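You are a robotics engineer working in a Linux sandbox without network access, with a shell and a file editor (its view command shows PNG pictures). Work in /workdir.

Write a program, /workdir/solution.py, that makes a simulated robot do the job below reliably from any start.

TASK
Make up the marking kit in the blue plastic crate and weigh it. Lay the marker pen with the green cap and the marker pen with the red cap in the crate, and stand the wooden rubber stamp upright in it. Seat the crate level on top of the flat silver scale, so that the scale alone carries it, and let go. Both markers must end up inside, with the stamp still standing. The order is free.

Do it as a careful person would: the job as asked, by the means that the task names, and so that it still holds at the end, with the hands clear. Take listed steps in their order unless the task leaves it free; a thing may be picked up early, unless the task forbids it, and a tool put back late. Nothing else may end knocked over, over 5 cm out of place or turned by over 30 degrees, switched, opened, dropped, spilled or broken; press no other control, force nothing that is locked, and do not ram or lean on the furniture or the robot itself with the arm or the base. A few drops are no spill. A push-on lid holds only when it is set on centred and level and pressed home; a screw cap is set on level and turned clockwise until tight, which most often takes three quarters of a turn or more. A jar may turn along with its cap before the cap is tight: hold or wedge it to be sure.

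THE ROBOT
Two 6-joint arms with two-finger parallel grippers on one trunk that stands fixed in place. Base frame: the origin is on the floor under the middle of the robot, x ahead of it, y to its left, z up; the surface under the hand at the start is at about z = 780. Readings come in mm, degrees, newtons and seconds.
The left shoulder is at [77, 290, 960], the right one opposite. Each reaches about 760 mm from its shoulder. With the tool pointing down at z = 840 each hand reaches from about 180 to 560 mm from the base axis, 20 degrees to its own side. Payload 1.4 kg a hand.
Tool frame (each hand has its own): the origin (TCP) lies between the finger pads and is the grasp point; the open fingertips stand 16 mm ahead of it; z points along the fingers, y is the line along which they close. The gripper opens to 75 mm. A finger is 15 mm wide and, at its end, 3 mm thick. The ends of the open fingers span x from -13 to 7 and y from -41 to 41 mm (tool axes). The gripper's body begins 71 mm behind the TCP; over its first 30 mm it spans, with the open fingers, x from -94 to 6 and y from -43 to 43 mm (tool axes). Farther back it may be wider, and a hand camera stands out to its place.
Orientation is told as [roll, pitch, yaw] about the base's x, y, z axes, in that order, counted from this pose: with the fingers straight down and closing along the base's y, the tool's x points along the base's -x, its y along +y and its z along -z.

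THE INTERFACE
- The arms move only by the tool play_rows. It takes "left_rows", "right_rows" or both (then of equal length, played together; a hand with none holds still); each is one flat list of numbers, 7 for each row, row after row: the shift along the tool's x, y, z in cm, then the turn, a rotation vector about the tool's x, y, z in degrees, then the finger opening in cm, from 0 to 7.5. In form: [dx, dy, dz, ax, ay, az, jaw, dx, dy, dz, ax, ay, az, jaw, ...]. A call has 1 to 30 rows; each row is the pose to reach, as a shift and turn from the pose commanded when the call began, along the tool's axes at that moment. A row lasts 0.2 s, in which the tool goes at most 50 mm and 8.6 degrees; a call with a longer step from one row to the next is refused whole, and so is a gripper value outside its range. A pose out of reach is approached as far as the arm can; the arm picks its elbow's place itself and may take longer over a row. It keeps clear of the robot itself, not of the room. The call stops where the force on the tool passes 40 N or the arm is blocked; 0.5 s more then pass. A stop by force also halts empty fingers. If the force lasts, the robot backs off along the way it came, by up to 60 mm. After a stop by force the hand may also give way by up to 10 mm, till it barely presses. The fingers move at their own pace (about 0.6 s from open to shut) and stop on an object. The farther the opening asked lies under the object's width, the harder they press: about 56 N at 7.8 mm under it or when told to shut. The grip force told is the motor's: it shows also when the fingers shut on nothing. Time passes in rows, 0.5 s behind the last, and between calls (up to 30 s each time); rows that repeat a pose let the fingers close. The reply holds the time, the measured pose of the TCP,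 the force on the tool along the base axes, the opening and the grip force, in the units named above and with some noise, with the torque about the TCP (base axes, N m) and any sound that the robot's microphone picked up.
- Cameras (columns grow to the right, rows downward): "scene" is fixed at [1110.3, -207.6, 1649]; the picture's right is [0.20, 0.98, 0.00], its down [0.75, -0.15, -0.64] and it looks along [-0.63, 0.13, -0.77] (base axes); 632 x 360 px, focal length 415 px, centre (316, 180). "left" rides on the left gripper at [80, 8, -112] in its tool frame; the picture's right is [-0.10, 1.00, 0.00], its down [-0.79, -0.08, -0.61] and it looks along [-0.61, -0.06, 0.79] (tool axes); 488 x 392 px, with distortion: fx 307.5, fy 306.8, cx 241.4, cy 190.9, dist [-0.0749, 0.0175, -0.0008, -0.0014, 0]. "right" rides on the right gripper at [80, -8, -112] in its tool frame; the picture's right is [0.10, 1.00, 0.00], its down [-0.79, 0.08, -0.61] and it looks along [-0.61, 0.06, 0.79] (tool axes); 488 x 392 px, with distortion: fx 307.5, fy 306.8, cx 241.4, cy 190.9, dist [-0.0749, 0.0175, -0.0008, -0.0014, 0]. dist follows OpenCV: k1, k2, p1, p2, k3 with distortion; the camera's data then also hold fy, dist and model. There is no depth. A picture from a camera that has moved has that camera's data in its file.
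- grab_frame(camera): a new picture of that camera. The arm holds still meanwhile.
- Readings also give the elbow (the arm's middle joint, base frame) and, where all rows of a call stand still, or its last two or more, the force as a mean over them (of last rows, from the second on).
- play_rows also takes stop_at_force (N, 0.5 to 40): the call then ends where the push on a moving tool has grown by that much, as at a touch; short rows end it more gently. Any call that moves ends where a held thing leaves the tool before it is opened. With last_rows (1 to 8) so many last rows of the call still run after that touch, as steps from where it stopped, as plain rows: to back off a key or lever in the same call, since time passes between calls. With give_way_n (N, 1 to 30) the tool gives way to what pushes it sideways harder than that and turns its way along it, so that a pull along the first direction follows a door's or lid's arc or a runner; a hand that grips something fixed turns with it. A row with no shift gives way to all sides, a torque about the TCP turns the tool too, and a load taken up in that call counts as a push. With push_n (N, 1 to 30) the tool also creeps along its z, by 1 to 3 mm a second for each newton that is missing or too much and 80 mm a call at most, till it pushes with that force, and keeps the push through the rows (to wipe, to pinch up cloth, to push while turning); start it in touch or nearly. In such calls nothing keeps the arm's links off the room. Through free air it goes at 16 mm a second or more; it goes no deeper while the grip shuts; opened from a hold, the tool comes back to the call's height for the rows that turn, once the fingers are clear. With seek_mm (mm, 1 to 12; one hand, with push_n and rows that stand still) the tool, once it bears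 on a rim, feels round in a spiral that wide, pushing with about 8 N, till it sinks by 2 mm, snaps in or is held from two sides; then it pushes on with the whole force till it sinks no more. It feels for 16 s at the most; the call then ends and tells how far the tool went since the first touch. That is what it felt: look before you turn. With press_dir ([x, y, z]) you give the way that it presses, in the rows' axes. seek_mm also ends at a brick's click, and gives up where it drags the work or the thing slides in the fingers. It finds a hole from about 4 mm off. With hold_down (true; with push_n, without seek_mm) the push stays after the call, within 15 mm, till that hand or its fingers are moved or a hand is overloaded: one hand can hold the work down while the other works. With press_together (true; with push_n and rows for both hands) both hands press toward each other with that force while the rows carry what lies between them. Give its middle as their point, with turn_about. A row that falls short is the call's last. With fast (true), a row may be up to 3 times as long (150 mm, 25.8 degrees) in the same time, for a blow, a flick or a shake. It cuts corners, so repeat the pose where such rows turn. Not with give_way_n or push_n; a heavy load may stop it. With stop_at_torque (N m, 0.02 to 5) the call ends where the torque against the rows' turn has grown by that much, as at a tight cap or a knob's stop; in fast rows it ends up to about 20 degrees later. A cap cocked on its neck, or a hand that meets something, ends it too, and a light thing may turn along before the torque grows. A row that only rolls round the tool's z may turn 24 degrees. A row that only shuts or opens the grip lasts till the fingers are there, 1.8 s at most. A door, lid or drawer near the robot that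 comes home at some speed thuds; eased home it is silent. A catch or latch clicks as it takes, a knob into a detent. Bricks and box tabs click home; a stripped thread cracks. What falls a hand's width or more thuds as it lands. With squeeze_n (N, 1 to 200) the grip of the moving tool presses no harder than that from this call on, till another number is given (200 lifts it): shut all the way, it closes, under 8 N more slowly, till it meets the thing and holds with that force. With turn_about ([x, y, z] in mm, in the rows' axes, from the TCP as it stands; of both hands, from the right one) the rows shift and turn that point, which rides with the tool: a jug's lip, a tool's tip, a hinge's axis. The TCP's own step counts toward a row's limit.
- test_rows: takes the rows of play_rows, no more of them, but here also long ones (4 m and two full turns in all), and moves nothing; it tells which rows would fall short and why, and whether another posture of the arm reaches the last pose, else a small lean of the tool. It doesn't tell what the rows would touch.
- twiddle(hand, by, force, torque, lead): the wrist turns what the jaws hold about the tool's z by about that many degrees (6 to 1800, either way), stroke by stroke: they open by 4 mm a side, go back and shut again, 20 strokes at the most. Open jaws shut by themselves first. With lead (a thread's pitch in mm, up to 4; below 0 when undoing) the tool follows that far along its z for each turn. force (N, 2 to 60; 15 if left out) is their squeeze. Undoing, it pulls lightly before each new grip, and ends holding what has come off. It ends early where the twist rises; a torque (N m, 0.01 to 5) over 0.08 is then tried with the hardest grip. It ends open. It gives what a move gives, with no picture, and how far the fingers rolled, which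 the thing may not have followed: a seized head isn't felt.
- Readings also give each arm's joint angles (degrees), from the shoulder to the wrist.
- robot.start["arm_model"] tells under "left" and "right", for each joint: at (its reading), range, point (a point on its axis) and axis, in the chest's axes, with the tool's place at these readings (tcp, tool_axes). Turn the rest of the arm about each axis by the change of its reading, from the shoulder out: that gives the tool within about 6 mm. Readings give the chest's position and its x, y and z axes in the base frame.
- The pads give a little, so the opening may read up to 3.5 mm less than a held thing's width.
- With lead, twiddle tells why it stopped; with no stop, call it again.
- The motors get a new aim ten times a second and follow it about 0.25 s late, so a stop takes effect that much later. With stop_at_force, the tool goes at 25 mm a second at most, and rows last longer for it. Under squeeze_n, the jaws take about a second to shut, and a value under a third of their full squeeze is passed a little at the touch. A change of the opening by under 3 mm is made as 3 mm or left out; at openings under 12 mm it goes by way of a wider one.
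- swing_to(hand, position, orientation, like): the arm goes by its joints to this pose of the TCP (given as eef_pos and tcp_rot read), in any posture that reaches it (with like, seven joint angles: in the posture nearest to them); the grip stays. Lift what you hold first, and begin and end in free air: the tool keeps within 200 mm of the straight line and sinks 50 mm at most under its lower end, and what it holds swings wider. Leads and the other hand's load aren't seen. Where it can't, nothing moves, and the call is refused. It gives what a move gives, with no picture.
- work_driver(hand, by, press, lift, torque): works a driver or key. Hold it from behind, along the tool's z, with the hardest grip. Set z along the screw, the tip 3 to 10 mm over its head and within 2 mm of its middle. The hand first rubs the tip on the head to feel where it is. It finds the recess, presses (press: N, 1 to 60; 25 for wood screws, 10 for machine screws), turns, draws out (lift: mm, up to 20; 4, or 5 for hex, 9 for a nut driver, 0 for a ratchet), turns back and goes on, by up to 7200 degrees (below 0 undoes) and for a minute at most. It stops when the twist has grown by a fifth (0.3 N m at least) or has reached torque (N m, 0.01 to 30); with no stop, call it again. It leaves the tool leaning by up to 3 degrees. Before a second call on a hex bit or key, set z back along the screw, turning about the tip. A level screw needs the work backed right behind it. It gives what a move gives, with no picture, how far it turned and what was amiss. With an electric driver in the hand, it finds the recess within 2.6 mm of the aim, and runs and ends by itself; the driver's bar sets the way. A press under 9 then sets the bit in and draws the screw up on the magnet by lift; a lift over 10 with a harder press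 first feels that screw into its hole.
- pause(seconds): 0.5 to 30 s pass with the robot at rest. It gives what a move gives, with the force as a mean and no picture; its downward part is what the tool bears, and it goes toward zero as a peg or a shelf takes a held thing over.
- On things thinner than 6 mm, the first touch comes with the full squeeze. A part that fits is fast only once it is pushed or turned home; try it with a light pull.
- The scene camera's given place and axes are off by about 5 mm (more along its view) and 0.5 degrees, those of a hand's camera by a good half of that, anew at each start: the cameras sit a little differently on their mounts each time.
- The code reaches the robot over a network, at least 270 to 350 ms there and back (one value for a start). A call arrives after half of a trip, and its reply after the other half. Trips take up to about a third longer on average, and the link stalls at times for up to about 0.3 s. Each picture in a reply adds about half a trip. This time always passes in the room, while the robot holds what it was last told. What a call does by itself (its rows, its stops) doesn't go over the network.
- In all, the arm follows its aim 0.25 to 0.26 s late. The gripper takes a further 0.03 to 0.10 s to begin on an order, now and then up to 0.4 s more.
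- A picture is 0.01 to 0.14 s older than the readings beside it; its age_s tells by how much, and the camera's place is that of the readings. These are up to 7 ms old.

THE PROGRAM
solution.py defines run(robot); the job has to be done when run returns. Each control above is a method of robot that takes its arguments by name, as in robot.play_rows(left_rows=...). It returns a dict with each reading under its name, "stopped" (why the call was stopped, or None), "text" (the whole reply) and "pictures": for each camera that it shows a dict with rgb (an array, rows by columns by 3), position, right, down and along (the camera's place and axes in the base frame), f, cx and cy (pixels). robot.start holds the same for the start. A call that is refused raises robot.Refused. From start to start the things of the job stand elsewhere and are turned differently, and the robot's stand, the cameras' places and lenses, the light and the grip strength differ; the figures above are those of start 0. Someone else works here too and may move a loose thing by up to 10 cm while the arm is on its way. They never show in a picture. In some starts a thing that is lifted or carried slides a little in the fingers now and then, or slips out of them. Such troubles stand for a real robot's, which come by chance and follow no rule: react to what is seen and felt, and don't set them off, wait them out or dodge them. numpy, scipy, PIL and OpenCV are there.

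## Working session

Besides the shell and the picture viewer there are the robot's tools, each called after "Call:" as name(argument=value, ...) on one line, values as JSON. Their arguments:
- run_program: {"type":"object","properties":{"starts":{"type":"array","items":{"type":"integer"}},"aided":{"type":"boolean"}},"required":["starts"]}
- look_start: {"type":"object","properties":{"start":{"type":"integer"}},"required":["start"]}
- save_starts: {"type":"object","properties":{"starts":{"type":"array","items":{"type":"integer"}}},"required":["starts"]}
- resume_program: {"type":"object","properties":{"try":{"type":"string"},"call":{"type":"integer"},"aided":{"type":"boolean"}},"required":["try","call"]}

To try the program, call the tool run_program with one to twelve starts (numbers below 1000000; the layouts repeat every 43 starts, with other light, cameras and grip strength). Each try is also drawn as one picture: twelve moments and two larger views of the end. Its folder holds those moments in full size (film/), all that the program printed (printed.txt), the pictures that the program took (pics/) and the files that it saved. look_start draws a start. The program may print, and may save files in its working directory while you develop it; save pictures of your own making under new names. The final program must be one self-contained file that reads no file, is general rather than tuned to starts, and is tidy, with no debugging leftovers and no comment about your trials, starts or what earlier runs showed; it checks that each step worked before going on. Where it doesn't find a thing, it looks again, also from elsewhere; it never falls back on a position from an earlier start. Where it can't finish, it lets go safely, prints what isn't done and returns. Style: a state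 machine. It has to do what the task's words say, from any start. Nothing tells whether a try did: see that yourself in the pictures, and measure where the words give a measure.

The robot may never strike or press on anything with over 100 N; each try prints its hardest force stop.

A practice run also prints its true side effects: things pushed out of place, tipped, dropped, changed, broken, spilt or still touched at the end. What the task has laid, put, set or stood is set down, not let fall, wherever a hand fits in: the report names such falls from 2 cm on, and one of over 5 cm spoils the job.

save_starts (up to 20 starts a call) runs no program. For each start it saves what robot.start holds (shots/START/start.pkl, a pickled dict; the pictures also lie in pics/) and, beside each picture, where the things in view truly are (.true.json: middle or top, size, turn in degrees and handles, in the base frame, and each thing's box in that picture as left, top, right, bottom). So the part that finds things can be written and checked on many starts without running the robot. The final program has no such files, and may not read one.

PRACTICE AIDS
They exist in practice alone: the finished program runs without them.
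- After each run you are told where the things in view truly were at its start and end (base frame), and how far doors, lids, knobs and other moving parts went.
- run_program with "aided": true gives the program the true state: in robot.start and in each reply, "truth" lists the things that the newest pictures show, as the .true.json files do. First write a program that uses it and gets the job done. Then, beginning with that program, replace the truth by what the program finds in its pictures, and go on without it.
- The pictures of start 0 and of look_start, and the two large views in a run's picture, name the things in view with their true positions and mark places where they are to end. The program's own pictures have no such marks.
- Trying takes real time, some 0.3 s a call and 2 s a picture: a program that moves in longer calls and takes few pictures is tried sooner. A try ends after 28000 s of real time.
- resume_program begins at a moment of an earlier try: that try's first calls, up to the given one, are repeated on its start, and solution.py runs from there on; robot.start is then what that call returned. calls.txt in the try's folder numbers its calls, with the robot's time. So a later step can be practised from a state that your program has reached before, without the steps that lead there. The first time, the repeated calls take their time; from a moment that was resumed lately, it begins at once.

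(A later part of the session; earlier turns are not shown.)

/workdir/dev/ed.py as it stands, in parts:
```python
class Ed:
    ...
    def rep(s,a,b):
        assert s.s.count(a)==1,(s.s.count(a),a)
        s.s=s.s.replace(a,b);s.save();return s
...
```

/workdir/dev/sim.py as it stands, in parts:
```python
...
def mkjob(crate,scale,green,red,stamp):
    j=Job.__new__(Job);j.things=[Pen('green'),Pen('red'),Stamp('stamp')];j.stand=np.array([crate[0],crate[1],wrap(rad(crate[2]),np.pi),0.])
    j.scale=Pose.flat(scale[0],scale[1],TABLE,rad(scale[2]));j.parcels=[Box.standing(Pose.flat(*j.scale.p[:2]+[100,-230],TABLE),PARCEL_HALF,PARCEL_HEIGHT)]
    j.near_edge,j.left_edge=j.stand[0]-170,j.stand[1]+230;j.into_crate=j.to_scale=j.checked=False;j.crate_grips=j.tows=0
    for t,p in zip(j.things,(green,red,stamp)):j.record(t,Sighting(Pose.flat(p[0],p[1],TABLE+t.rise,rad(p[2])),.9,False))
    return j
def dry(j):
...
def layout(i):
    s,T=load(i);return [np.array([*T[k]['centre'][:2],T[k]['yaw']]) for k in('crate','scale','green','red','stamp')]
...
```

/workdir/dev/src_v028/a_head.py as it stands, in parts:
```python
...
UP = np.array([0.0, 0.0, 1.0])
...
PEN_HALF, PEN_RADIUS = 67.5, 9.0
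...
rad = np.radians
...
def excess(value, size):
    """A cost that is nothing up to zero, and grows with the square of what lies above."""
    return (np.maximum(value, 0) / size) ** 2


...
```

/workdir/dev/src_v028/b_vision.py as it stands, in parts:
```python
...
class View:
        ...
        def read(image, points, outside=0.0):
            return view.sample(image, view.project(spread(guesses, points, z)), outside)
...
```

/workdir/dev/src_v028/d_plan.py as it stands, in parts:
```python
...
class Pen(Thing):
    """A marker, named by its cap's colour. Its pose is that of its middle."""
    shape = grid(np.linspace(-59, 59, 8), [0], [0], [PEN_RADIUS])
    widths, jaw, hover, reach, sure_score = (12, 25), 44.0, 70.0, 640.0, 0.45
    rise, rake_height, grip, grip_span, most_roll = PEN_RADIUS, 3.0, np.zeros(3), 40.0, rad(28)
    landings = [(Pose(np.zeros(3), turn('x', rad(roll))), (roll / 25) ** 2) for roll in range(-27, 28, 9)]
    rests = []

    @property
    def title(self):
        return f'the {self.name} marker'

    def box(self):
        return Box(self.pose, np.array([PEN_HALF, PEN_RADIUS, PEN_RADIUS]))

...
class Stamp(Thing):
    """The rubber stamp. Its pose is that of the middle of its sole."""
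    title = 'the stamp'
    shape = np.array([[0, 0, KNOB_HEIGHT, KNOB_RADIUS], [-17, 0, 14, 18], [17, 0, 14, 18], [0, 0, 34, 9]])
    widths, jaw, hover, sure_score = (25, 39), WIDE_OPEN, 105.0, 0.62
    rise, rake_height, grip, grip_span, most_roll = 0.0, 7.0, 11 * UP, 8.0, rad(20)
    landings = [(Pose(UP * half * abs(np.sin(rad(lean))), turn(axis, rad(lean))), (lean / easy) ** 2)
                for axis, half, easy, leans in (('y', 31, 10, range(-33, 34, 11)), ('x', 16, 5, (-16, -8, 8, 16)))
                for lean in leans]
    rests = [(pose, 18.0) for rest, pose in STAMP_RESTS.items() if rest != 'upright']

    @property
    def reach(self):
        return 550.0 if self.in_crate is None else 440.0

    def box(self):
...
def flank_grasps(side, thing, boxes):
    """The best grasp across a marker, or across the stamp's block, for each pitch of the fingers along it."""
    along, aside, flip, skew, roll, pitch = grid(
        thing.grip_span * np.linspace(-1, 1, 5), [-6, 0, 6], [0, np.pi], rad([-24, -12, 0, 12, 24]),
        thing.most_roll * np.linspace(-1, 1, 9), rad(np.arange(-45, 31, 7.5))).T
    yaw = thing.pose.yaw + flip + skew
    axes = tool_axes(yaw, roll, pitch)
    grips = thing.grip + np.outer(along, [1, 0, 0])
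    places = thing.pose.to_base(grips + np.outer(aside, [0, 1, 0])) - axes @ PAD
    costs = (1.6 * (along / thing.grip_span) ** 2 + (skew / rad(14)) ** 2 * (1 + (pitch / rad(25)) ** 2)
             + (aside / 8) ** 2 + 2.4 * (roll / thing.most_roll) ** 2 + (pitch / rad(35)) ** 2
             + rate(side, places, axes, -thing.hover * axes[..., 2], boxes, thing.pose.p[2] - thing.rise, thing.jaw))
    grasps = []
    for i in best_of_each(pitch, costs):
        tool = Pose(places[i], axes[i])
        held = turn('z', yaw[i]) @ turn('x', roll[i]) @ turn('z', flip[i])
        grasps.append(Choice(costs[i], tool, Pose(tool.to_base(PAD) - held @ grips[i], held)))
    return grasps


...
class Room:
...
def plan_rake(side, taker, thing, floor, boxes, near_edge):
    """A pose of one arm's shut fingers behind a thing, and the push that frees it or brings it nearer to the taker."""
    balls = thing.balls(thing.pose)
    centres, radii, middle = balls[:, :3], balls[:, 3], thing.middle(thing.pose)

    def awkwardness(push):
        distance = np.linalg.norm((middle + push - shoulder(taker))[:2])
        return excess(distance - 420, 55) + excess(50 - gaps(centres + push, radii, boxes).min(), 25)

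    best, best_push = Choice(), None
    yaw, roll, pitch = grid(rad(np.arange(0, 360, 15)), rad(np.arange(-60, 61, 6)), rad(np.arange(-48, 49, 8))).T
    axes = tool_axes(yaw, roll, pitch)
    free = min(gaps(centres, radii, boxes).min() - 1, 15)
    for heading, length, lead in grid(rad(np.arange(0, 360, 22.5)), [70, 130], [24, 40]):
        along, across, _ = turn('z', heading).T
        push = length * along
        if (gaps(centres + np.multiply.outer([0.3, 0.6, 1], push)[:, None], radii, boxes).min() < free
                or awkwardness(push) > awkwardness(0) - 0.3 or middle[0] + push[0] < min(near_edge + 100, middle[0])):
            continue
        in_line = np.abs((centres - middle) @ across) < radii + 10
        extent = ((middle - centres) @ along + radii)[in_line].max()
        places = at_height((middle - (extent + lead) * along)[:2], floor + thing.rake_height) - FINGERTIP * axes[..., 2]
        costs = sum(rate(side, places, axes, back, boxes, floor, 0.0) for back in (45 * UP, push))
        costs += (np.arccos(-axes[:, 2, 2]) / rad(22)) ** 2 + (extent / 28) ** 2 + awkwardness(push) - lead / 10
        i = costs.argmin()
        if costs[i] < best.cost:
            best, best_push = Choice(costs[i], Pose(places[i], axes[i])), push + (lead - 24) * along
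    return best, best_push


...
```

```bash
cd /workdir; cat > dev/t11.py <<'E'
exec(open('dev/sim.py').read().split("if __name__")[0])
for dx,dy,dyaw in((0,0,0),(12,0,0),(12,-8,-8),(-10,5,5),(20,0,0)):
    L=layout(31);L[3]=L[3]+[dx,dy,dyaw];t=time.time();print(dx,dy,dyaw,dry(mkjob(*L)),'%.0fs'%(time.time()-t),flush=True)
E
python3 dev/t11.py;  python3 - <<'E'
import sys,re;sys.path.insert(0,'dev')
from ed import Ed
d=Ed('src/d_plan.py')
d.rep("""    rise, rake_height, grip, grip_span, most_roll = PEN_RADIUS, 3.0, np.zeros(3), 40.0, rad(28)
""","""    rise, rake_height, grip, grip_span, most_roll = PEN_RADIUS, 3.0, np.zeros(3), 40.0, rad(28)
    grip_offsets, skews = (-52, -40, -20, 0, 20, 40, 52), range(-36, 37, 12)
""")
d.rep("""    rise, rake_height, grip, grip_span, most_roll = 0.0, 7.0, 11 * UP, 8.0, rad(20)
""","""    rise, rake_height, grip, grip_span, most_roll = 0.0, 7.0, 11 * UP, 8.0, rad(20)
    grip_offsets, skews = range(-8, 9, 4), range(-24, 25, 12)
""")
d.rep("""        thing.grip_span * np.linspace(-1, 1, 5), [-6, 0, 6], [0, np.pi], rad([-24, -12, 0, 12, 24]),
        thing.most_roll * np.linspace(-1, 1, 9), rad(np.arange(-45, 31, 7.5))).T
""","""        thing.grip_offsets, [-6, 0, 6], [0, np.pi], rad(thing.skews), thing.most_roll * np.linspace(-1, 1, 9),
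        rad([-48, *np.arange(-45, 31, 7.5)])).T
""")
d.rep("[70, 130], [24, 40]):","[70, 130], [14, 24, 40]):")
d.rep("""        costs += (np.arccos(-axes[:, 2, 2]) / rad(22)) ** 2 + (extent / 28) ** 2 + awkwardness(push) - lead / 10
""","""        costs += ((np.arccos(-axes[:, 2, 2]) / rad(22)) ** 2 + (extent / 28) ** 2 + awkwardness(push)
                  + excess(24 - lead, 4) - lead / 10)
""")
E
python3 dev/t11.py
```

```text
0 0 0 pull-140,60:2 pull-100,0:1 g1/14 s3/12 rR19/51r28 r4/22r21 SEAT1 32s
12 0 0 pull-140,60:2 pull-100,0:1 g1/14 s3/12 RAKEr inf 6s
12 -8 -8 pull-140,60:2 pull-100,0:1 g1/14 s3/12 RAKEr inf 6s
-10 5 5 pull-140,60:2 pull-100,0:1 g1/14 s3/12 rR16/51r28 r4/22r21 SEAT1 31s
20 0 0 pull-140,60:2 pull-100,0:1 g1/14 s3/12 RAKEr inf 7s
0 0 0 pull-140,60:2 pull-100,0:1 g1/14 s3/12 rR17/51r28 r2/7r0 SEAT1 35s
12 0 0 pull-140,60:2 pull-100,0:1 g1/14 s3/12 rR20/53r28 r2/7r0 SEAT1 29s
12 -8 -8 pull-140,60:2 pull-100,0:1 g1/14 s3/12 rR29/53r28 r2/7r0 SEAT1 30s
-10 5 5 pull-140,60:2 pull-100,0:1 g1/14 s3/12 rR14/48r21 r2/7r0 SEAT1 36s
20 0 0 pull-140,60:2 pull-100,0:1 g1/14 s3/12 RAKEr inf 7s
```

```bash
cd /workdir; ls; ls src dev; wc -l src/*; diff -r dev/src_v028 src; cat dev/build.sh; ls runs | tail -30
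```

```text
dev
log.txt
pics
runs
shots
solution.py
src
start0
dev:
G.pkl
allviews.py
build.sh
collect.py
d.sh
droop.py
e1.py
ed.py
exp1.py
exp2.py
hand.pkl
hook.py
hp.py
kin.py
lay.py
lib0.py
m0.png
m1.png
m2.png
mont.py
ov.py
pics.py
s.sh
shape.py
shape2.py
sim.py
slide.py
src_v012
src_v014
src_v020
src_v023
src_v024
src_v025
src_v026
src_v028
t.py
t1.py
t10.py
t11.py
t2.py
t27.py
t3.py
t4.py
t5.py
t6.py
t7.py
t8.py
t9.py
tl.py
tlean.py
tp.py
ts.py
ts.txt
ts2.py
tv.pkl
tv.py
tw.pkl
tw.py
tw2.py
tw3.py
v.png
views.pkl
vis0.py

src:
a_head.py
b_vision.py
c_motion.py
d_plan.py
e_job.py
  133 src/a_head.py
  363 src/b_vision.py
  228 src/c_motion.py
  407 src/d_plan.py
  592 src/e_job.py
 1723 total
diff -r dev/src_v028/d_plan.py src/d_plan.py
48a49
>     grip_offsets, skews = (-52, -40, -20, 0, 20, 40, 52), range(-36, 37, 12)
84a86
>     grip_offsets, skews = range(-8, 9, 4), range(-24, 25, 12)
167,168c169,170
<         thing.grip_span * np.linspace(-1, 1, 5), [-6, 0, 6], [0, np.pi], rad([-24, -12, 0, 12, 24]),
<         thing.most_roll * np.linspace(-1, 1, 9), rad(np.arange(-45, 31, 7.5))).T
---
>         thing.grip_offsets, [-6, 0, 6], [0, np.pi], rad(thing.skews), thing.most_roll * np.linspace(-1, 1, 9),
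>         rad([-48, *np.arange(-45, 31, 7.5)])).T
255c257
<     for heading, length, lead in grid(rad(np.arange(0, 360, 22.5)), [70, 130], [24, 40]):
---
>     for heading, length, lead in grid(rad(np.arange(0, 360, 22.5)), [70, 130], [14, 24, 40]):
265c267,268
<         costs += (np.arccos(-axes[:, 2, 2]) / rad(22)) ** 2 + (extent / 28) ** 2 + awkwardness(push) - lead / 10
---
>         costs += ((np.arccos(-axes[:, 2, 2]) / rad(22)) ** 2 + (extent / 28) ** 2 + awkwardness(push)
>                   + excess(24 - lead, 4) - lead / 10)
#!/bin/bash
cd /workdir
python3 - "$1" <<'P'
import sys
parts=[open(f'src/{f}.py').read().strip('\n') for f in 'a_head b_vision c_motion d_plan e_job'.split()]
if sys.argv[1]=='dev':parts.append(open('dev/hook.py').read().strip('\n'))
open('solution.py','w').write('\n\n\n'.join(parts)+'\n')
P
python3 -c "import solution" && wc -l solution.py
023_start4
023_start6
023_start8
023_start9
024_start44
024_start45
024_start57
024_start61
024_start62
024_start63
024_start64
024_start65
024_start66
024_start67
024_start68
024_start69
025_start29
025_start72
026_start0
026_start10
026_start18
027_start131
027_start139
028_start30
028_start31
028_start32
028_start33
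028_start34
028_start35
028_start36
```

```bash
cd /workdir; cat src/a_head.py src/d_plan.py
```

```text
"""Make up the marking kit in the blue crate and seat the crate on the scale.

A state machine (Job) surveys the bench, decides on one step, does it and surveys again. It draws the crate within
easy reach, sets the markers and the stamp into it one by one under the hand cameras, tips the crate up by its right
wall, draws it onto the scale, and looks at the kit once more. After a setback it lets go and takes a new survey.

Lengths are in mm and angles in radians, in the robot's base frame, unless a name says otherwise.
"""
import copy
from dataclasses import dataclass, field

import cv2
import numpy as np
from scipy import ndimage, optimize
from scipy.spatial.transform import Rotation

TABLE = 780.0
UP = np.array([0.0, 0.0, 1.0])
CRATE_HALF = np.array([200.0, 150.0])
CRATE_HEIGHT, CRATE_FLOOR, CRATE_WALL = 170.0, 12.0, 12.0
SCALE_HALF, SCALE_HEIGHT = np.array([120.0, 105.0]), 18.0
PARCEL_HALF, PARCEL_HEIGHT = np.array([112.0, 60.0]), 64.0
LABEL_HALF = np.array([75.0, 50.0])
PEN_HALF, PEN_RADIUS = 67.5, 9.0
KNOB_HEIGHT, KNOB_RADIUS = 61.0, 17.0
rad = np.radians
LEAST_DIP = rad(12)


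# ---------------------------------------------------------------- geometry

def turn(axis, angle):
    """Rotation matrix (or a stack of them) about the axis 'x', 'y' or 'z'."""
    angle = np.asarray(angle, float)
    k = 'xyz'.index(axis)
    i, j = (k + 1) % 3, (k + 2) % 3
    matrix = np.zeros(angle.shape + (3, 3))
    matrix[..., k, k] = 1
    matrix[..., i, i] = matrix[..., j, j] = np.cos(angle)
    matrix[..., j, i], matrix[..., i, j] = np.sin(angle), -np.sin(angle)
    return matrix


def wrap(angle, period=2 * np.pi):
    return (angle + period / 2) % period - period / 2


def unit(vector):
    return vector / np.linalg.norm(vector, axis=-1, keepdims=True)


def excess(value, size):
    """A cost that is nothing up to zero, and grows with the square of what lies above."""
    return (np.maximum(value, 0) / size) ** 2


def grid(*axes):
    """All combinations of the given values, one in each row."""
    return np.stack(np.meshgrid(*axes, indexing='ij'), -1).reshape(-1, len(axes)).astype(float)


@dataclass
class Pose:
    p: np.ndarray
    R: np.ndarray = field(default_factory=lambda: np.eye(3))

    @staticmethod
    def flat(x, y, z, yaw=0.0):
        return Pose(np.array([x, y, z], float), turn('z', yaw))

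    @property
    def yaw(self):
        return float(np.arctan2(self.R[1, 0], self.R[0, 0]))

    def to_base(self, points):
        return np.asarray(points, float) @ self.R.T + self.p

    def to_local(self, points):
        return (np.asarray(points, float) - self.p) @ self.R

    def inverse(self):
        return Pose(-self.p @ self.R, self.R.T)

    def shifted(self, shift):
        return Pose(self.p + shift, self.R)

    def __matmul__(self, other):
        return Pose(self.to_base(other.p), self.R @ other.R)

    def angle_to(self, other):
        return float(Rotation.from_matrix(self.R.T @ other.R).magnitude())

    def line_to(self, other, step, step_angle=rad(6)):
        """Poses on the straight way to another pose, this one left out."""
        spin = Rotation.from_matrix(self.R.T @ other.R).as_rotvec()
        count = int(max(np.linalg.norm(other.p - self.p) / step, np.linalg.norm(spin) / step_angle)) + 1
        return [Pose(self.p + share * (other.p - self.p), self.R @ Rotation.from_rotvec(share * spin).as_matrix())
                for share in np.arange(1, count + 1) / count]


@dataclass
class Box:
    pose: Pose
    half: np.ndarray

    @staticmethod
    def standing(foot, half, height):
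        return Box(foot @ Pose(UP * height / 2), np.array([half[0], half[1], height / 2]))

    def distance(self, points):
        """Signed distance of points from the box."""
        beyond = np.abs(self.pose.to_local(points)) - self.half
        return np.linalg.norm(np.maximum(beyond, 0), axis=-1) + np.minimum(beyond.max(-1), 0)


def outline(half, corner, spacing):
    """Points round a rounded rectangle, and the outward normal at each."""
    points, normals = [], []
    for quarter in range(4):
        along, across = (half[1], half[0]) if quarter % 2 == 0 else half
        spin = turn('z', quarter * np.pi / 2)[:2, :2]
        for offset in np.linspace(corner - along, along - corner, int(2 * (along - corner) / spacing) + 1):
            points.append(spin @ [across, offset])
            normals.append(spin @ [1.0, 0.0])
        diagonal = np.sqrt([0.5, 0.5])
        points.append(spin @ ([across - corner, along - corner] + corner * diagonal))
        normals.append(spin @ diagonal)
    return np.array(points), np.array(normals)


def at_height(points, z):
    return np.concatenate([points, np.full(points.shape[:-1] + (1,), float(z))], -1)


# ---------------------------------------------------------------- planning

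PAD, KNOB_PAD = np.array([-2.0, 0.0, 7.0]), np.array([-3.0, 0.0, 1.0])
DRAW_LEAN, SEAT_LEAN = rad(13), rad(9)


class Thing:
    """A part of the kit: where it is or seems to be, and its pose in the crate once it is there."""

    def __init__(self, name):
        self.name = name
        self.pose = self.in_crate = None
        self.fell = False
        self.score = self.tries = self.misses = self.relays = 0

    @property
    def sure(self):
        return self.score > self.sure_score

    @property
    def upright(self):
        return self.pose.R[2, 2] > 0.9

    @property
    def packed(self):
        return self.in_crate is not None and self.upright

    @property
    def loose(self):
        """An opening of the fingers that just leaves it free."""
        return self.widths[1] + 6

    def fits(self, width):
        return self.widths[0] < width < self.widths[1]

    def middle(self, pose):
        return pose.to_base(self.shape[:, :3].mean(0))

    def balls(self, pose):
        return np.column_stack([pose.to_base(self.shape[:, :3]), self.shape[:, 3]])


class Pen(Thing):
    """A marker, named by its cap's colour. Its pose is that of its middle."""
    shape = grid(np.linspace(-59, 59, 8), [0], [0], [PEN_RADIUS])
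    widths, jaw, hover, reach, sure_score = (12, 25), 44.0, 70.0, 640.0, 0.45
    rise, rake_height, grip, grip_span, most_roll = PEN_RADIUS, 3.0, np.zeros(3), 40.0, rad(28)
    grip_offsets, skews = (-52, -40, -20, 0, 20, 40, 52), range(-36, 37, 12)
    landings = [(Pose(np.zeros(3), turn('x', rad(roll))), (roll / 25) ** 2) for roll in range(-27, 28, 9)]
    rests = []

    @property
    def title(self):
        return f'the {self.name} marker'

    def box(self):
        return Box(self.pose, np.array([PEN_HALF, PEN_RADIUS, PEN_RADIUS]))

    def retreat(self, axes):
        """The shift that frees open fingers, with these axes, from the thing."""
        return 45 * UP

    def blobs(self, view):
        return view.blobs(self.name, 20, 2500)

    def fit(self, view, pixel, floor):
        pose, score = fit_pen(view, pixel, self.name, floor)
        near = score > 0.25 and np.linalg.norm(pose.p - view.pose.p) < 320
        return refit_pen(view, pose, self.name) if near else pose, score

    def grasps(self, side, boxes):
        return flank_grasps(side, self, boxes)

    def levelled(self, hold):
        """A pose in the tool frame that the thing has as good as the given one, and that suits a set-down."""
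        return hold @ Pose(np.zeros(3), turn('x', np.arctan2(hold.R[2, 1], -hold.R[2, 2])))


class Stamp(Thing):
    """The rubber stamp. Its pose is that of the middle of its sole."""
    title = 'the stamp'
    shape = np.array([[0, 0, KNOB_HEIGHT, KNOB_RADIUS], [-17, 0, 14, 18], [17, 0, 14, 18], [0, 0, 34, 9]])
    widths, jaw, hover, sure_score = (25, 39), WIDE_OPEN, 105.0, 0.62
    rise, rake_height, grip, grip_span, most_roll = 0.0, 7.0, 11 * UP, 8.0, rad(20)
    grip_offsets, skews = range(-8, 9, 4), range(-24, 25, 12)
    landings = [(Pose(UP * half * abs(np.sin(rad(lean))), turn(axis, rad(lean))), (lean / easy) ** 2)
                for axis, half, easy, leans in (('y', 31, 10, range(-33, 34, 11)), ('x', 16, 5, (-16, -8, 8, 16)))
                for lean in leans]
    rests = [(pose, 18.0) for rest, pose in STAMP_RESTS.items() if rest != 'upright']

    @property
    def reach(self):
        return 550.0 if self.in_crate is None else 440.0

    def box(self):
        return Box.standing(self.pose, [31, KNOB_RADIUS], KNOB_HEIGHT + KNOB_RADIUS)

    def retreat(self, axes):
        return -self.hover * axes[..., 2]

    def blobs(self, view):
        return view.blobs('wood', 120, 9000)

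    def fit(self, view, pixel, floor):
        """The rest that fits best; that the stamp lies is sure only from near by."""
        upright, *others = (fit_stamp(view, pixel, floor, rest) for rest in STAMP_RESTS)
        pose, score = max(others, key=lambda fit: fit[1])
        if score < upright[1] + 0.04:
            return upright
        return pose, score if view.on_plane(pixel, floor)[1] < 2 else min(score, self.sure_score)

    def grasps(self, side, boxes):
        return (flank_grasps(side, self, boxes) if self.upright else []) + knob_grasps(side, self, boxes)

    def levelled(self, hold):
        return hold


@dataclass
class Choice:
    """A tool pose with its cost, the pose that the thing has with it, and how it is gripped."""
    cost: float = np.inf
    tool: Pose = None
    thing: Pose = None
    squeeze: float = 40.0
    on_floor: bool = True

    @property
    def hold(self):
        """The thing's pose in the tool frame."""
        return self.tool.inverse() @ self.thing


def crate_walls(crate):
    (long, wide), half = CRATE_HALF, CRATE_WALL / 2
    return [Box.standing(crate @ Pose(sign * np.array(middle)), size, CRATE_HEIGHT) for sign in (1, -1)
            for middle, size in (([long - half, 0, 0], [half, wide]), ([0, wide - half, 0], [long, half]))]


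def rate(side, places, axes, backs, boxes, ground, jaw, load=NO_LOAD, room=40.0, least=6.0):
    """The cost of tool poses and of the straight ways back from them: near joint limits, boxes or the ground."""
    stops = places + np.multiply.outer([0, 0.5, 1], np.broadcast_to(backs, places.shape))
    joints, slack = inverse(side, stops, np.broadcast_to(axes, stops.shape + (3,)))
    slack = slack.min(0)
    costs = np.full(len(places), np.inf)
    able = slack > 0
    if able.any():
        middles, radii = body_balls(side, joints[:, able], jaw, load)
        free = gaps(middles, radii, boxes)
        ends = len(load) + 6
        height = (middles[0, :, ends:, 2] - radii[ends:]).min(-1) - ground
        tips, body = free[..., :ends].min((0, 2)), free[..., ends:].min((0, 2))
        cost = (3 * ramp(tips, 0.7 * room, 0) ** 2 + 16 * ramp(tips, 9, -4) ** 2 + 8 * ramp(body, room, 0) ** 2
                + 4 * ramp(height, 22, 0) ** 2
                + 1.5 * ramp(slack[able], rad(14), 0) ** 2 + 3 * ramp(slack[able], rad(4), 0))
        costs[able] = np.where((tips > -4) & (body > least) & (height > 6), cost, np.inf)
    return costs


def best_of_each(kinds, costs):
    """For each kind that has a finite cost, the index of its least."""
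    return [np.where(kinds == kind, costs, np.inf).argmin() for kind in np.unique(kinds[np.isfinite(costs)])]


def flank_grasps(side, thing, boxes):
    """The best grasp across a marker, or across the stamp's block, for each pitch of the fingers along it."""
    along, aside, flip, skew, roll, pitch = grid(
        thing.grip_offsets, [-6, 0, 6], [0, np.pi], rad(thing.skews), thing.most_roll * np.linspace(-1, 1, 9),
        rad([-48, *np.arange(-45, 31, 7.5)])).T
    yaw = thing.pose.yaw + flip + skew
    axes = tool_axes(yaw, roll, pitch)
    grips = thing.grip + np.outer(along, [1, 0, 0])
    places = thing.pose.to_base(grips + np.outer(aside, [0, 1, 0])) - axes @ PAD
    costs = (1.6 * (along / thing.grip_span) ** 2 + (skew / rad(14)) ** 2 * (1 + (pitch / rad(25)) ** 2)
             + (aside / 8) ** 2 + 2.4 * (roll / thing.most_roll) ** 2 + (pitch / rad(35)) ** 2
             + rate(side, places, axes, -thing.hover * axes[..., 2], boxes, thing.pose.p[2] - thing.rise, thing.jaw))
    grasps = []
    for i in best_of_each(pitch, costs):
        tool = Pose(places[i], axes[i])
        held = turn('z', yaw[i]) @ turn('x', roll[i]) @ turn('z', flip[i])
        grasps.append(Choice(costs[i], tool, Pose(tool.to_base(PAD) - held @ grips[i], held)))
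    return grasps


def knob_grasps(side, stamp, boxes):
    """The best grasp of the stamp's knob, which is the less firm hold, for each slant of the fingers to its handle."""
    yaw, roll, pitch = grid(rad(np.arange(0, 360, 10)), rad(np.arange(-32, 33, 8)), rad(np.arange(-48, 49, 8))).T
    axes = tool_axes(yaw, roll, pitch)
    knob = stamp.pose.to_base(UP * KNOB_HEIGHT)
    handle = stamp.pose.R[:, 2] @ axes
    aside, slant = np.arcsin(handle[:, 1]), np.arctan2(handle[:, 0], -handle[:, 2])
    places = knob - 6 * stamp.pose.R[:, 2] - axes @ KNOB_PAD
    ground = min(stamp.pose.p[2], knob[2] - KNOB_RADIUS)
    costs = (14 + (aside / rad(18)) ** 2 + (roll / rad(22)) ** 2 + (pitch / rad(35)) ** 2
             + rate(side, places, axes, -stamp.hover * axes[..., 2], boxes, ground, stamp.jaw, least=13))
    costs[(np.abs(aside) > rad(25)) | (slant < -rad(145)) | (slant > rad(105))] = np.inf
    kinds = 100 * np.round(aside / rad(16)) + np.round(slant / rad(10))
    return [Choice(costs[i], Pose(places[i], axes[i]), stamp.pose, 20.0, False) for i in best_of_each(kinds, costs)]


@dataclass
class Room:
    """Where a thing may be set down: spots (x, y, z, yaw) and landings (poses on a spot), each with its cost."""
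    spots: np.ndarray
    costs: np.ndarray
    landings: list


def plan_set_down(side, thing, hold, room, boxes, most=np.inf):
    """The best way, below a cost, to set down a thing that is held at a pose in the tool frame.

    A stamp that stays lying should point its knob at the arm, which can then stand it up.
    """
    best = Choice()
    middles, spins = room.spots[:, :3] + UP * thing.rise, turn('z', room.spots[:, 3])
    pointing_away = 1 + (unit(middles - shoulder(side)) * spins[:, :, 0]).sum(-1)
    for landing, extra in sorted(room.landings, key=lambda option: option[1]):
        if extra < min(best.cost, most):
            tool, lying = landing @ thing.levelled(hold).inverse(), landing.R[2, 2] < 0.5
            places, axes = middles + spins @ tool.p, spins @ tool.R
            costs = (extra + room.costs + 4 * lying * pointing_away
                     + rate(side, places, axes, thing.retreat(axes), boxes, room.spots[0, 2], thing.jaw - 8,
                            load=thing.balls(hold), room=45, least=14))
            i = costs.argmin()
            if costs[i] < best.cost:
                spot = Pose(middles[i], spins[i])
                best = Choice(costs[i], Pose(places[i], axes[i]), spot @ landing if lying else spot)
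    return best


def plan_transfer(side, thing, room, boxes):
    """The best grasp that allows the thing to be set down, with the cost of both, and that set-down."""
    best, best_landing = Choice(), Choice()
    for grasp in sorted(thing.grasps(side, boxes), key=lambda choice: choice.cost):
        if grasp.cost < best.cost:
            landing = plan_set_down(side, thing, grasp.hold, room, boxes, best.cost - grasp.cost)
            grasp.cost += landing.cost
            if grasp.cost < best.cost:
                best, best_landing = grasp, landing
    return best, best_landing


def plan_rake(side, taker, thing, floor, boxes, near_edge):
    """A pose of one arm's shut fingers behind a thing, and the push that frees it or brings it nearer to the taker."""
    balls = thing.balls(thing.pose)
    centres, radii, middle = balls[:, :3], balls[:, 3], thing.middle(thing.pose)

    def awkwardness(push):
        distance = np.linalg.norm((middle + push - shoulder(taker))[:2])
        return excess(distance - 420, 55) + excess(50 - gaps(centres + push, radii, boxes).min(), 25)

    best, best_push = Choice(), None
    yaw, roll, pitch = grid(rad(np.arange(0, 360, 15)), rad(np.arange(-60, 61, 6)), rad(np.arange(-48, 49, 8))).T
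    axes = tool_axes(yaw, roll, pitch)
    free = min(gaps(centres, radii, boxes).min() - 1, 15)
    for heading, length, lead in grid(rad(np.arange(0, 360, 22.5)), [70, 130], [14, 24, 40]):
        along, across, _ = turn('z', heading).T
        push = length * along
        if (gaps(centres + np.multiply.outer([0.3, 0.6, 1], push)[:, None], radii, boxes).min() < free
                or awkwardness(push) > awkwardness(0) - 0.3 or middle[0] + push[0] < min(near_edge + 100, middle[0])):
            continue
        in_line = np.abs((centres - middle) @ across) < radii + 10
        extent = ((middle - centres) @ along + radii)[in_line].max()
        places = at_height((middle - (extent + lead) * along)[:2], floor + thing.rake_height) - FINGERTIP * axes[..., 2]
        costs = sum(rate(side, places, axes, back, boxes, floor, 0.0) for back in (45 * UP, push))
        costs += ((np.arccos(-axes[:, 2, 2]) / rad(22)) ** 2 + (extent / 28) ** 2 + awkwardness(push)
                  + excess(24 - lead, 4) - lead / 10)
        i = costs.argmin()
        if costs[i] < best.cost:
            best, best_push = Choice(costs[i], Pose(places[i], axes[i])), push + (lead - 24) * along
    return best, best_push


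def plan_look(side, point, boxes, walls):
    """A tool pose from which the hand's camera sees a point, past the fingers and the crate's walls."""
    yaw, roll, pitch, distance = grid(
        rad(np.arange(-150, 151, 15)), rad([-30, -15, 0, 15, 30]), rad(np.arange(-50, 21, 10)), [260, 320, 390, 470]).T
    axes = tool_axes(yaw, roll, pitch)
    sight = axes @ unit(np.array([-0.34, 0, 0.94]))
    places = point - distance[:, None] * sight - axes @ [80, 8 * SIDES[side], -112]
    line = point - np.arange(40, 300, 15)[:, None, None] * sight
    costs = ((np.arccos(-sight[:, 2]) / rad(30)) ** 2 + ((distance - 260) / 150) ** 2 + (roll / rad(40)) ** 2
             + 6 * ramp(gaps(line, 0, walls).min(0), 35, 0) ** 2
             + rate(side, places, axes, np.zeros(3), boxes, TABLE + 60, WIDE_OPEN, room=70, least=30))
    i = costs.argmin()
    return Choice(costs[i], Pose(places[i], axes[i]))


def support_margin(scale, points):
    """How far points lie inside the outline of the scale."""
    return (SCALE_HALF - np.abs(scale.to_local(at_height(points, TABLE))[..., :2])).min(-1)


def crate_gap(stands, boxes):
    """For a stack of crate stands, the distance of the crate's foot from the nearest box."""
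    foot = spread(stands, at_height(outline(CRATE_HALF, 14, 15)[0], 0), TABLE + 9)
    return gaps(foot, 0, boxes).min(-1)


def seat_for_crate(scale, parcels, yaw_now):
    """The stand on the scale that is nearest to its middle and leaves room to the parcels."""
    dx, dy, yaw = grid(np.arange(-45, 1, 5), np.arange(0, 61, 5), rad([-6, -3, 0, 3, 6])).T
    stands = np.stack([scale.p[0] + dx, scale.p[1] + dy, yaw, 0 * yaw], -1)
    far = ramp(scale.p[0], 550, 750)
    costs = (((dx + 25 * far) / 25) ** 2 + ((dy - 10) / 30) ** 2 + (yaw / rad(4)) ** 2
             + ((yaw - yaw_now) / rad(12)) ** 2 + excess(28 - crate_gap(stands, parcels), 7)
             + excess(60 - support_margin(scale, stands[:, :2]), 8))
    return stands[costs.argmin()]


def drawn_stand(stand, seat, share):
    """The crate's stand, with its right side raised, at a share of the way to its seat."""
    between = stand + share * (seat - stand)
    between[3] = np.interp(np.linalg.norm(seat[:2] - between[:2]), [0, 70], [SEAT_LEAN, DRAW_LEAN])
    return between


def overreach(stands, loads):
    """How far crate stands lie beyond the easy reach of the arms for their loads, which are (side, thing)."""
    return np.max([np.linalg.norm(stands[..., :2] - shoulder(side)[:2], axis=-1) - thing.reach
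                   for side, thing in loads], axis=0)


def stand_within_reach(stand, loads, fixtures, near_edge):
    """A stand nearer to the robot, that the crate can be slid to without meeting anything or crowding its loads."""
    dx, dy, yaw = grid(np.arange(-200, 1, 10), np.arange(-40, 61, 10), [0, -stand[2] / 2, -stand[2]]).T
    stands = stand + np.stack([dx, dy, yaw, 0 * yaw], -1)

    def room(boxes):
        return np.min([crate_gap(stand + share * (stands - stand), boxes) for share in (0.4, 0.7, 1)], 0)

    costs = (excess(overreach(stands, loads) + 15, 20) + (dx / 150) ** 2 + (dy / 40) ** 2
             + (stands[:, 2] / rad(12)) ** 2 + excess(near_edge + 80 - stands[:, 0], 5)
             + excess(35 - room(fixtures), 8))
    for _, thing in loads:
        if thing.in_crate is None:
            free, free_now = room([thing.box()]), crate_gap(stand[None], [thing.box()])[0]
            costs += excess(65 - free, 18) + excess(min(50, free_now) - free, 3)
    return stands[costs.argmin()]


def wall_retreat(axes):
    """The shift that takes open fingers, with these axes, off a wall of the crate."""
    return -70 * unit(axes[..., 2] - UP)


def plan_crate_grip(side, stand, seat, scale, boxes):
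    """The tool's pose on the right wall, in the crate's frame, that serves for the whole way to the seat."""
    along, pitch, depth = grid(np.arange(-160, 41, 10), rad(np.arange(-60, -4, 5)), [18, 25, 32]).T
    local_axes = tool_axes(0 * pitch, 0 * pitch, pitch)
    local = np.stack([along, np.full_like(along, CRATE_WALL / 2 - CRATE_HALF[1]), CRATE_HEIGHT - depth], -1)
    balls = hand_balls(side, WIDE_OPEN)
    middles = local[:, None] + balls[:, :3] @ np.swapaxes(local_axes, 1, 2)
    free = gaps(middles, balls[:, 3], crate_walls(Pose(np.zeros(3)))).min(-1)
    costs = np.where(free > 2, (along / 90) ** 2 + ((depth - 28) / 12) ** 2 + 3 * ramp(free, 18, 0) ** 2, np.inf)
    for crate in (crate_pose(stand, scale), crate_pose(seat, scale)):
        axes = crate.R @ local_axes
        costs += rate(side, crate.to_base(local), axes, wall_retreat(axes), boxes, TABLE, WIDE_OPEN)
    for share in (0, 0.5, 1):
        crate = crate_pose(drawn_stand(stand, seat, share), scale)
        costs += rate(side, crate.to_base(local), crate.R @ local_axes, 12 * UP, boxes, TABLE, CRATE_WALL)
    i = costs.argmin()
    return Choice(costs[i], Pose(local[i], local_axes[i]))



def astray(stand):
    """Whether the crate stands too far off, or too much askew, to be taken by its wall."""
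    return stand[0] > 780 or abs(stand[2]) > rad(16)


def tow_course(stand, corner, scale, boxes):
    """The cost and first stroke of the best straight pull at a corner that trails the crate to beside the scale."""
    step, friction_radius = 30.0, 130.0
    headings = stand[2] + np.arctan2(corner[1], corner[0]) + rad(np.arange(-70, 71, 10))
    steps = step * turn('z', headings)[:, :, 0]
    hooks, yaws, crowding, costs = crate_pose(stand).to_base(corner), np.full_like(headings, stand[2]), 0, []
    for _ in range(16):
        yaws = yaws + np.cross(turn('z', yaws) @ corner, steps)[:, 2] / (corner @ corner + friction_radius ** 2)
        hooks = hooks + steps
        x, y, _ = (hooks - turn('z', yaws) @ corner).T
        crowding = crowding + excess(45 - crate_gap(np.stack([x, y, yaws], -1), boxes), 40)
        costs.append(crowding + excess(x - 640, 60) + ((y - scale.p[1] - 300) / 50) ** 2 + (yaws / rad(10)) ** 2)
    count, best = np.unravel_index(np.argmin(costs), np.shape(costs))
    return np.min(costs), np.clip(count + 1, 2, 4) * steps[best]


def plan_tow(stand, scale, boxes):
    """The arm, the pose of its shut fingers hooked over the rim in a corner, and the stroke that tows the crate."""
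    crate, best = crate_pose(stand), (None, Choice(), None)
    walls = crate_walls(crate)
    beyond, swing, pitch = grid([25, 32, 40, 50], rad(np.arange(-30, 31, 10)), rad(np.arange(-70, -9, 3))).T
    on_rim = np.stack([np.full_like(beyond, 6), 0 * beyond, FINGERTIP - beyond], -1)
    for signs in grid([-1, 1], [-1, 1]):
        corner = at_height(signs * (CRATE_HALF - 20), 0)
        course, stroke = tow_course(stand, corner, scale, boxes)
        axes = tool_axes(stand[2] + np.arctan2(*-signs[::-1]) + swing, 0 * pitch, pitch)
        places = crate.to_base(corner + CRATE_HEIGHT * UP) - (axes @ on_rim[..., None])[..., 0]
        for side in SIDES:
            costs = (course + ((40 - beyond * np.cos(pitch)) / 8) ** 2 + (swing / rad(15)) ** 2
                     + rate(side, places + 20 * UP, axes, wall_retreat(axes), boxes + walls, TABLE, 0.0, room=15)
                     + rate(side, places, axes, stroke, boxes, TABLE, 0.0))
            i = costs.argmin()
            if costs[i] < best[1].cost:
                best = (side, Choice(costs[i], Pose(places[i], axes[i])), stroke)
    return best
```

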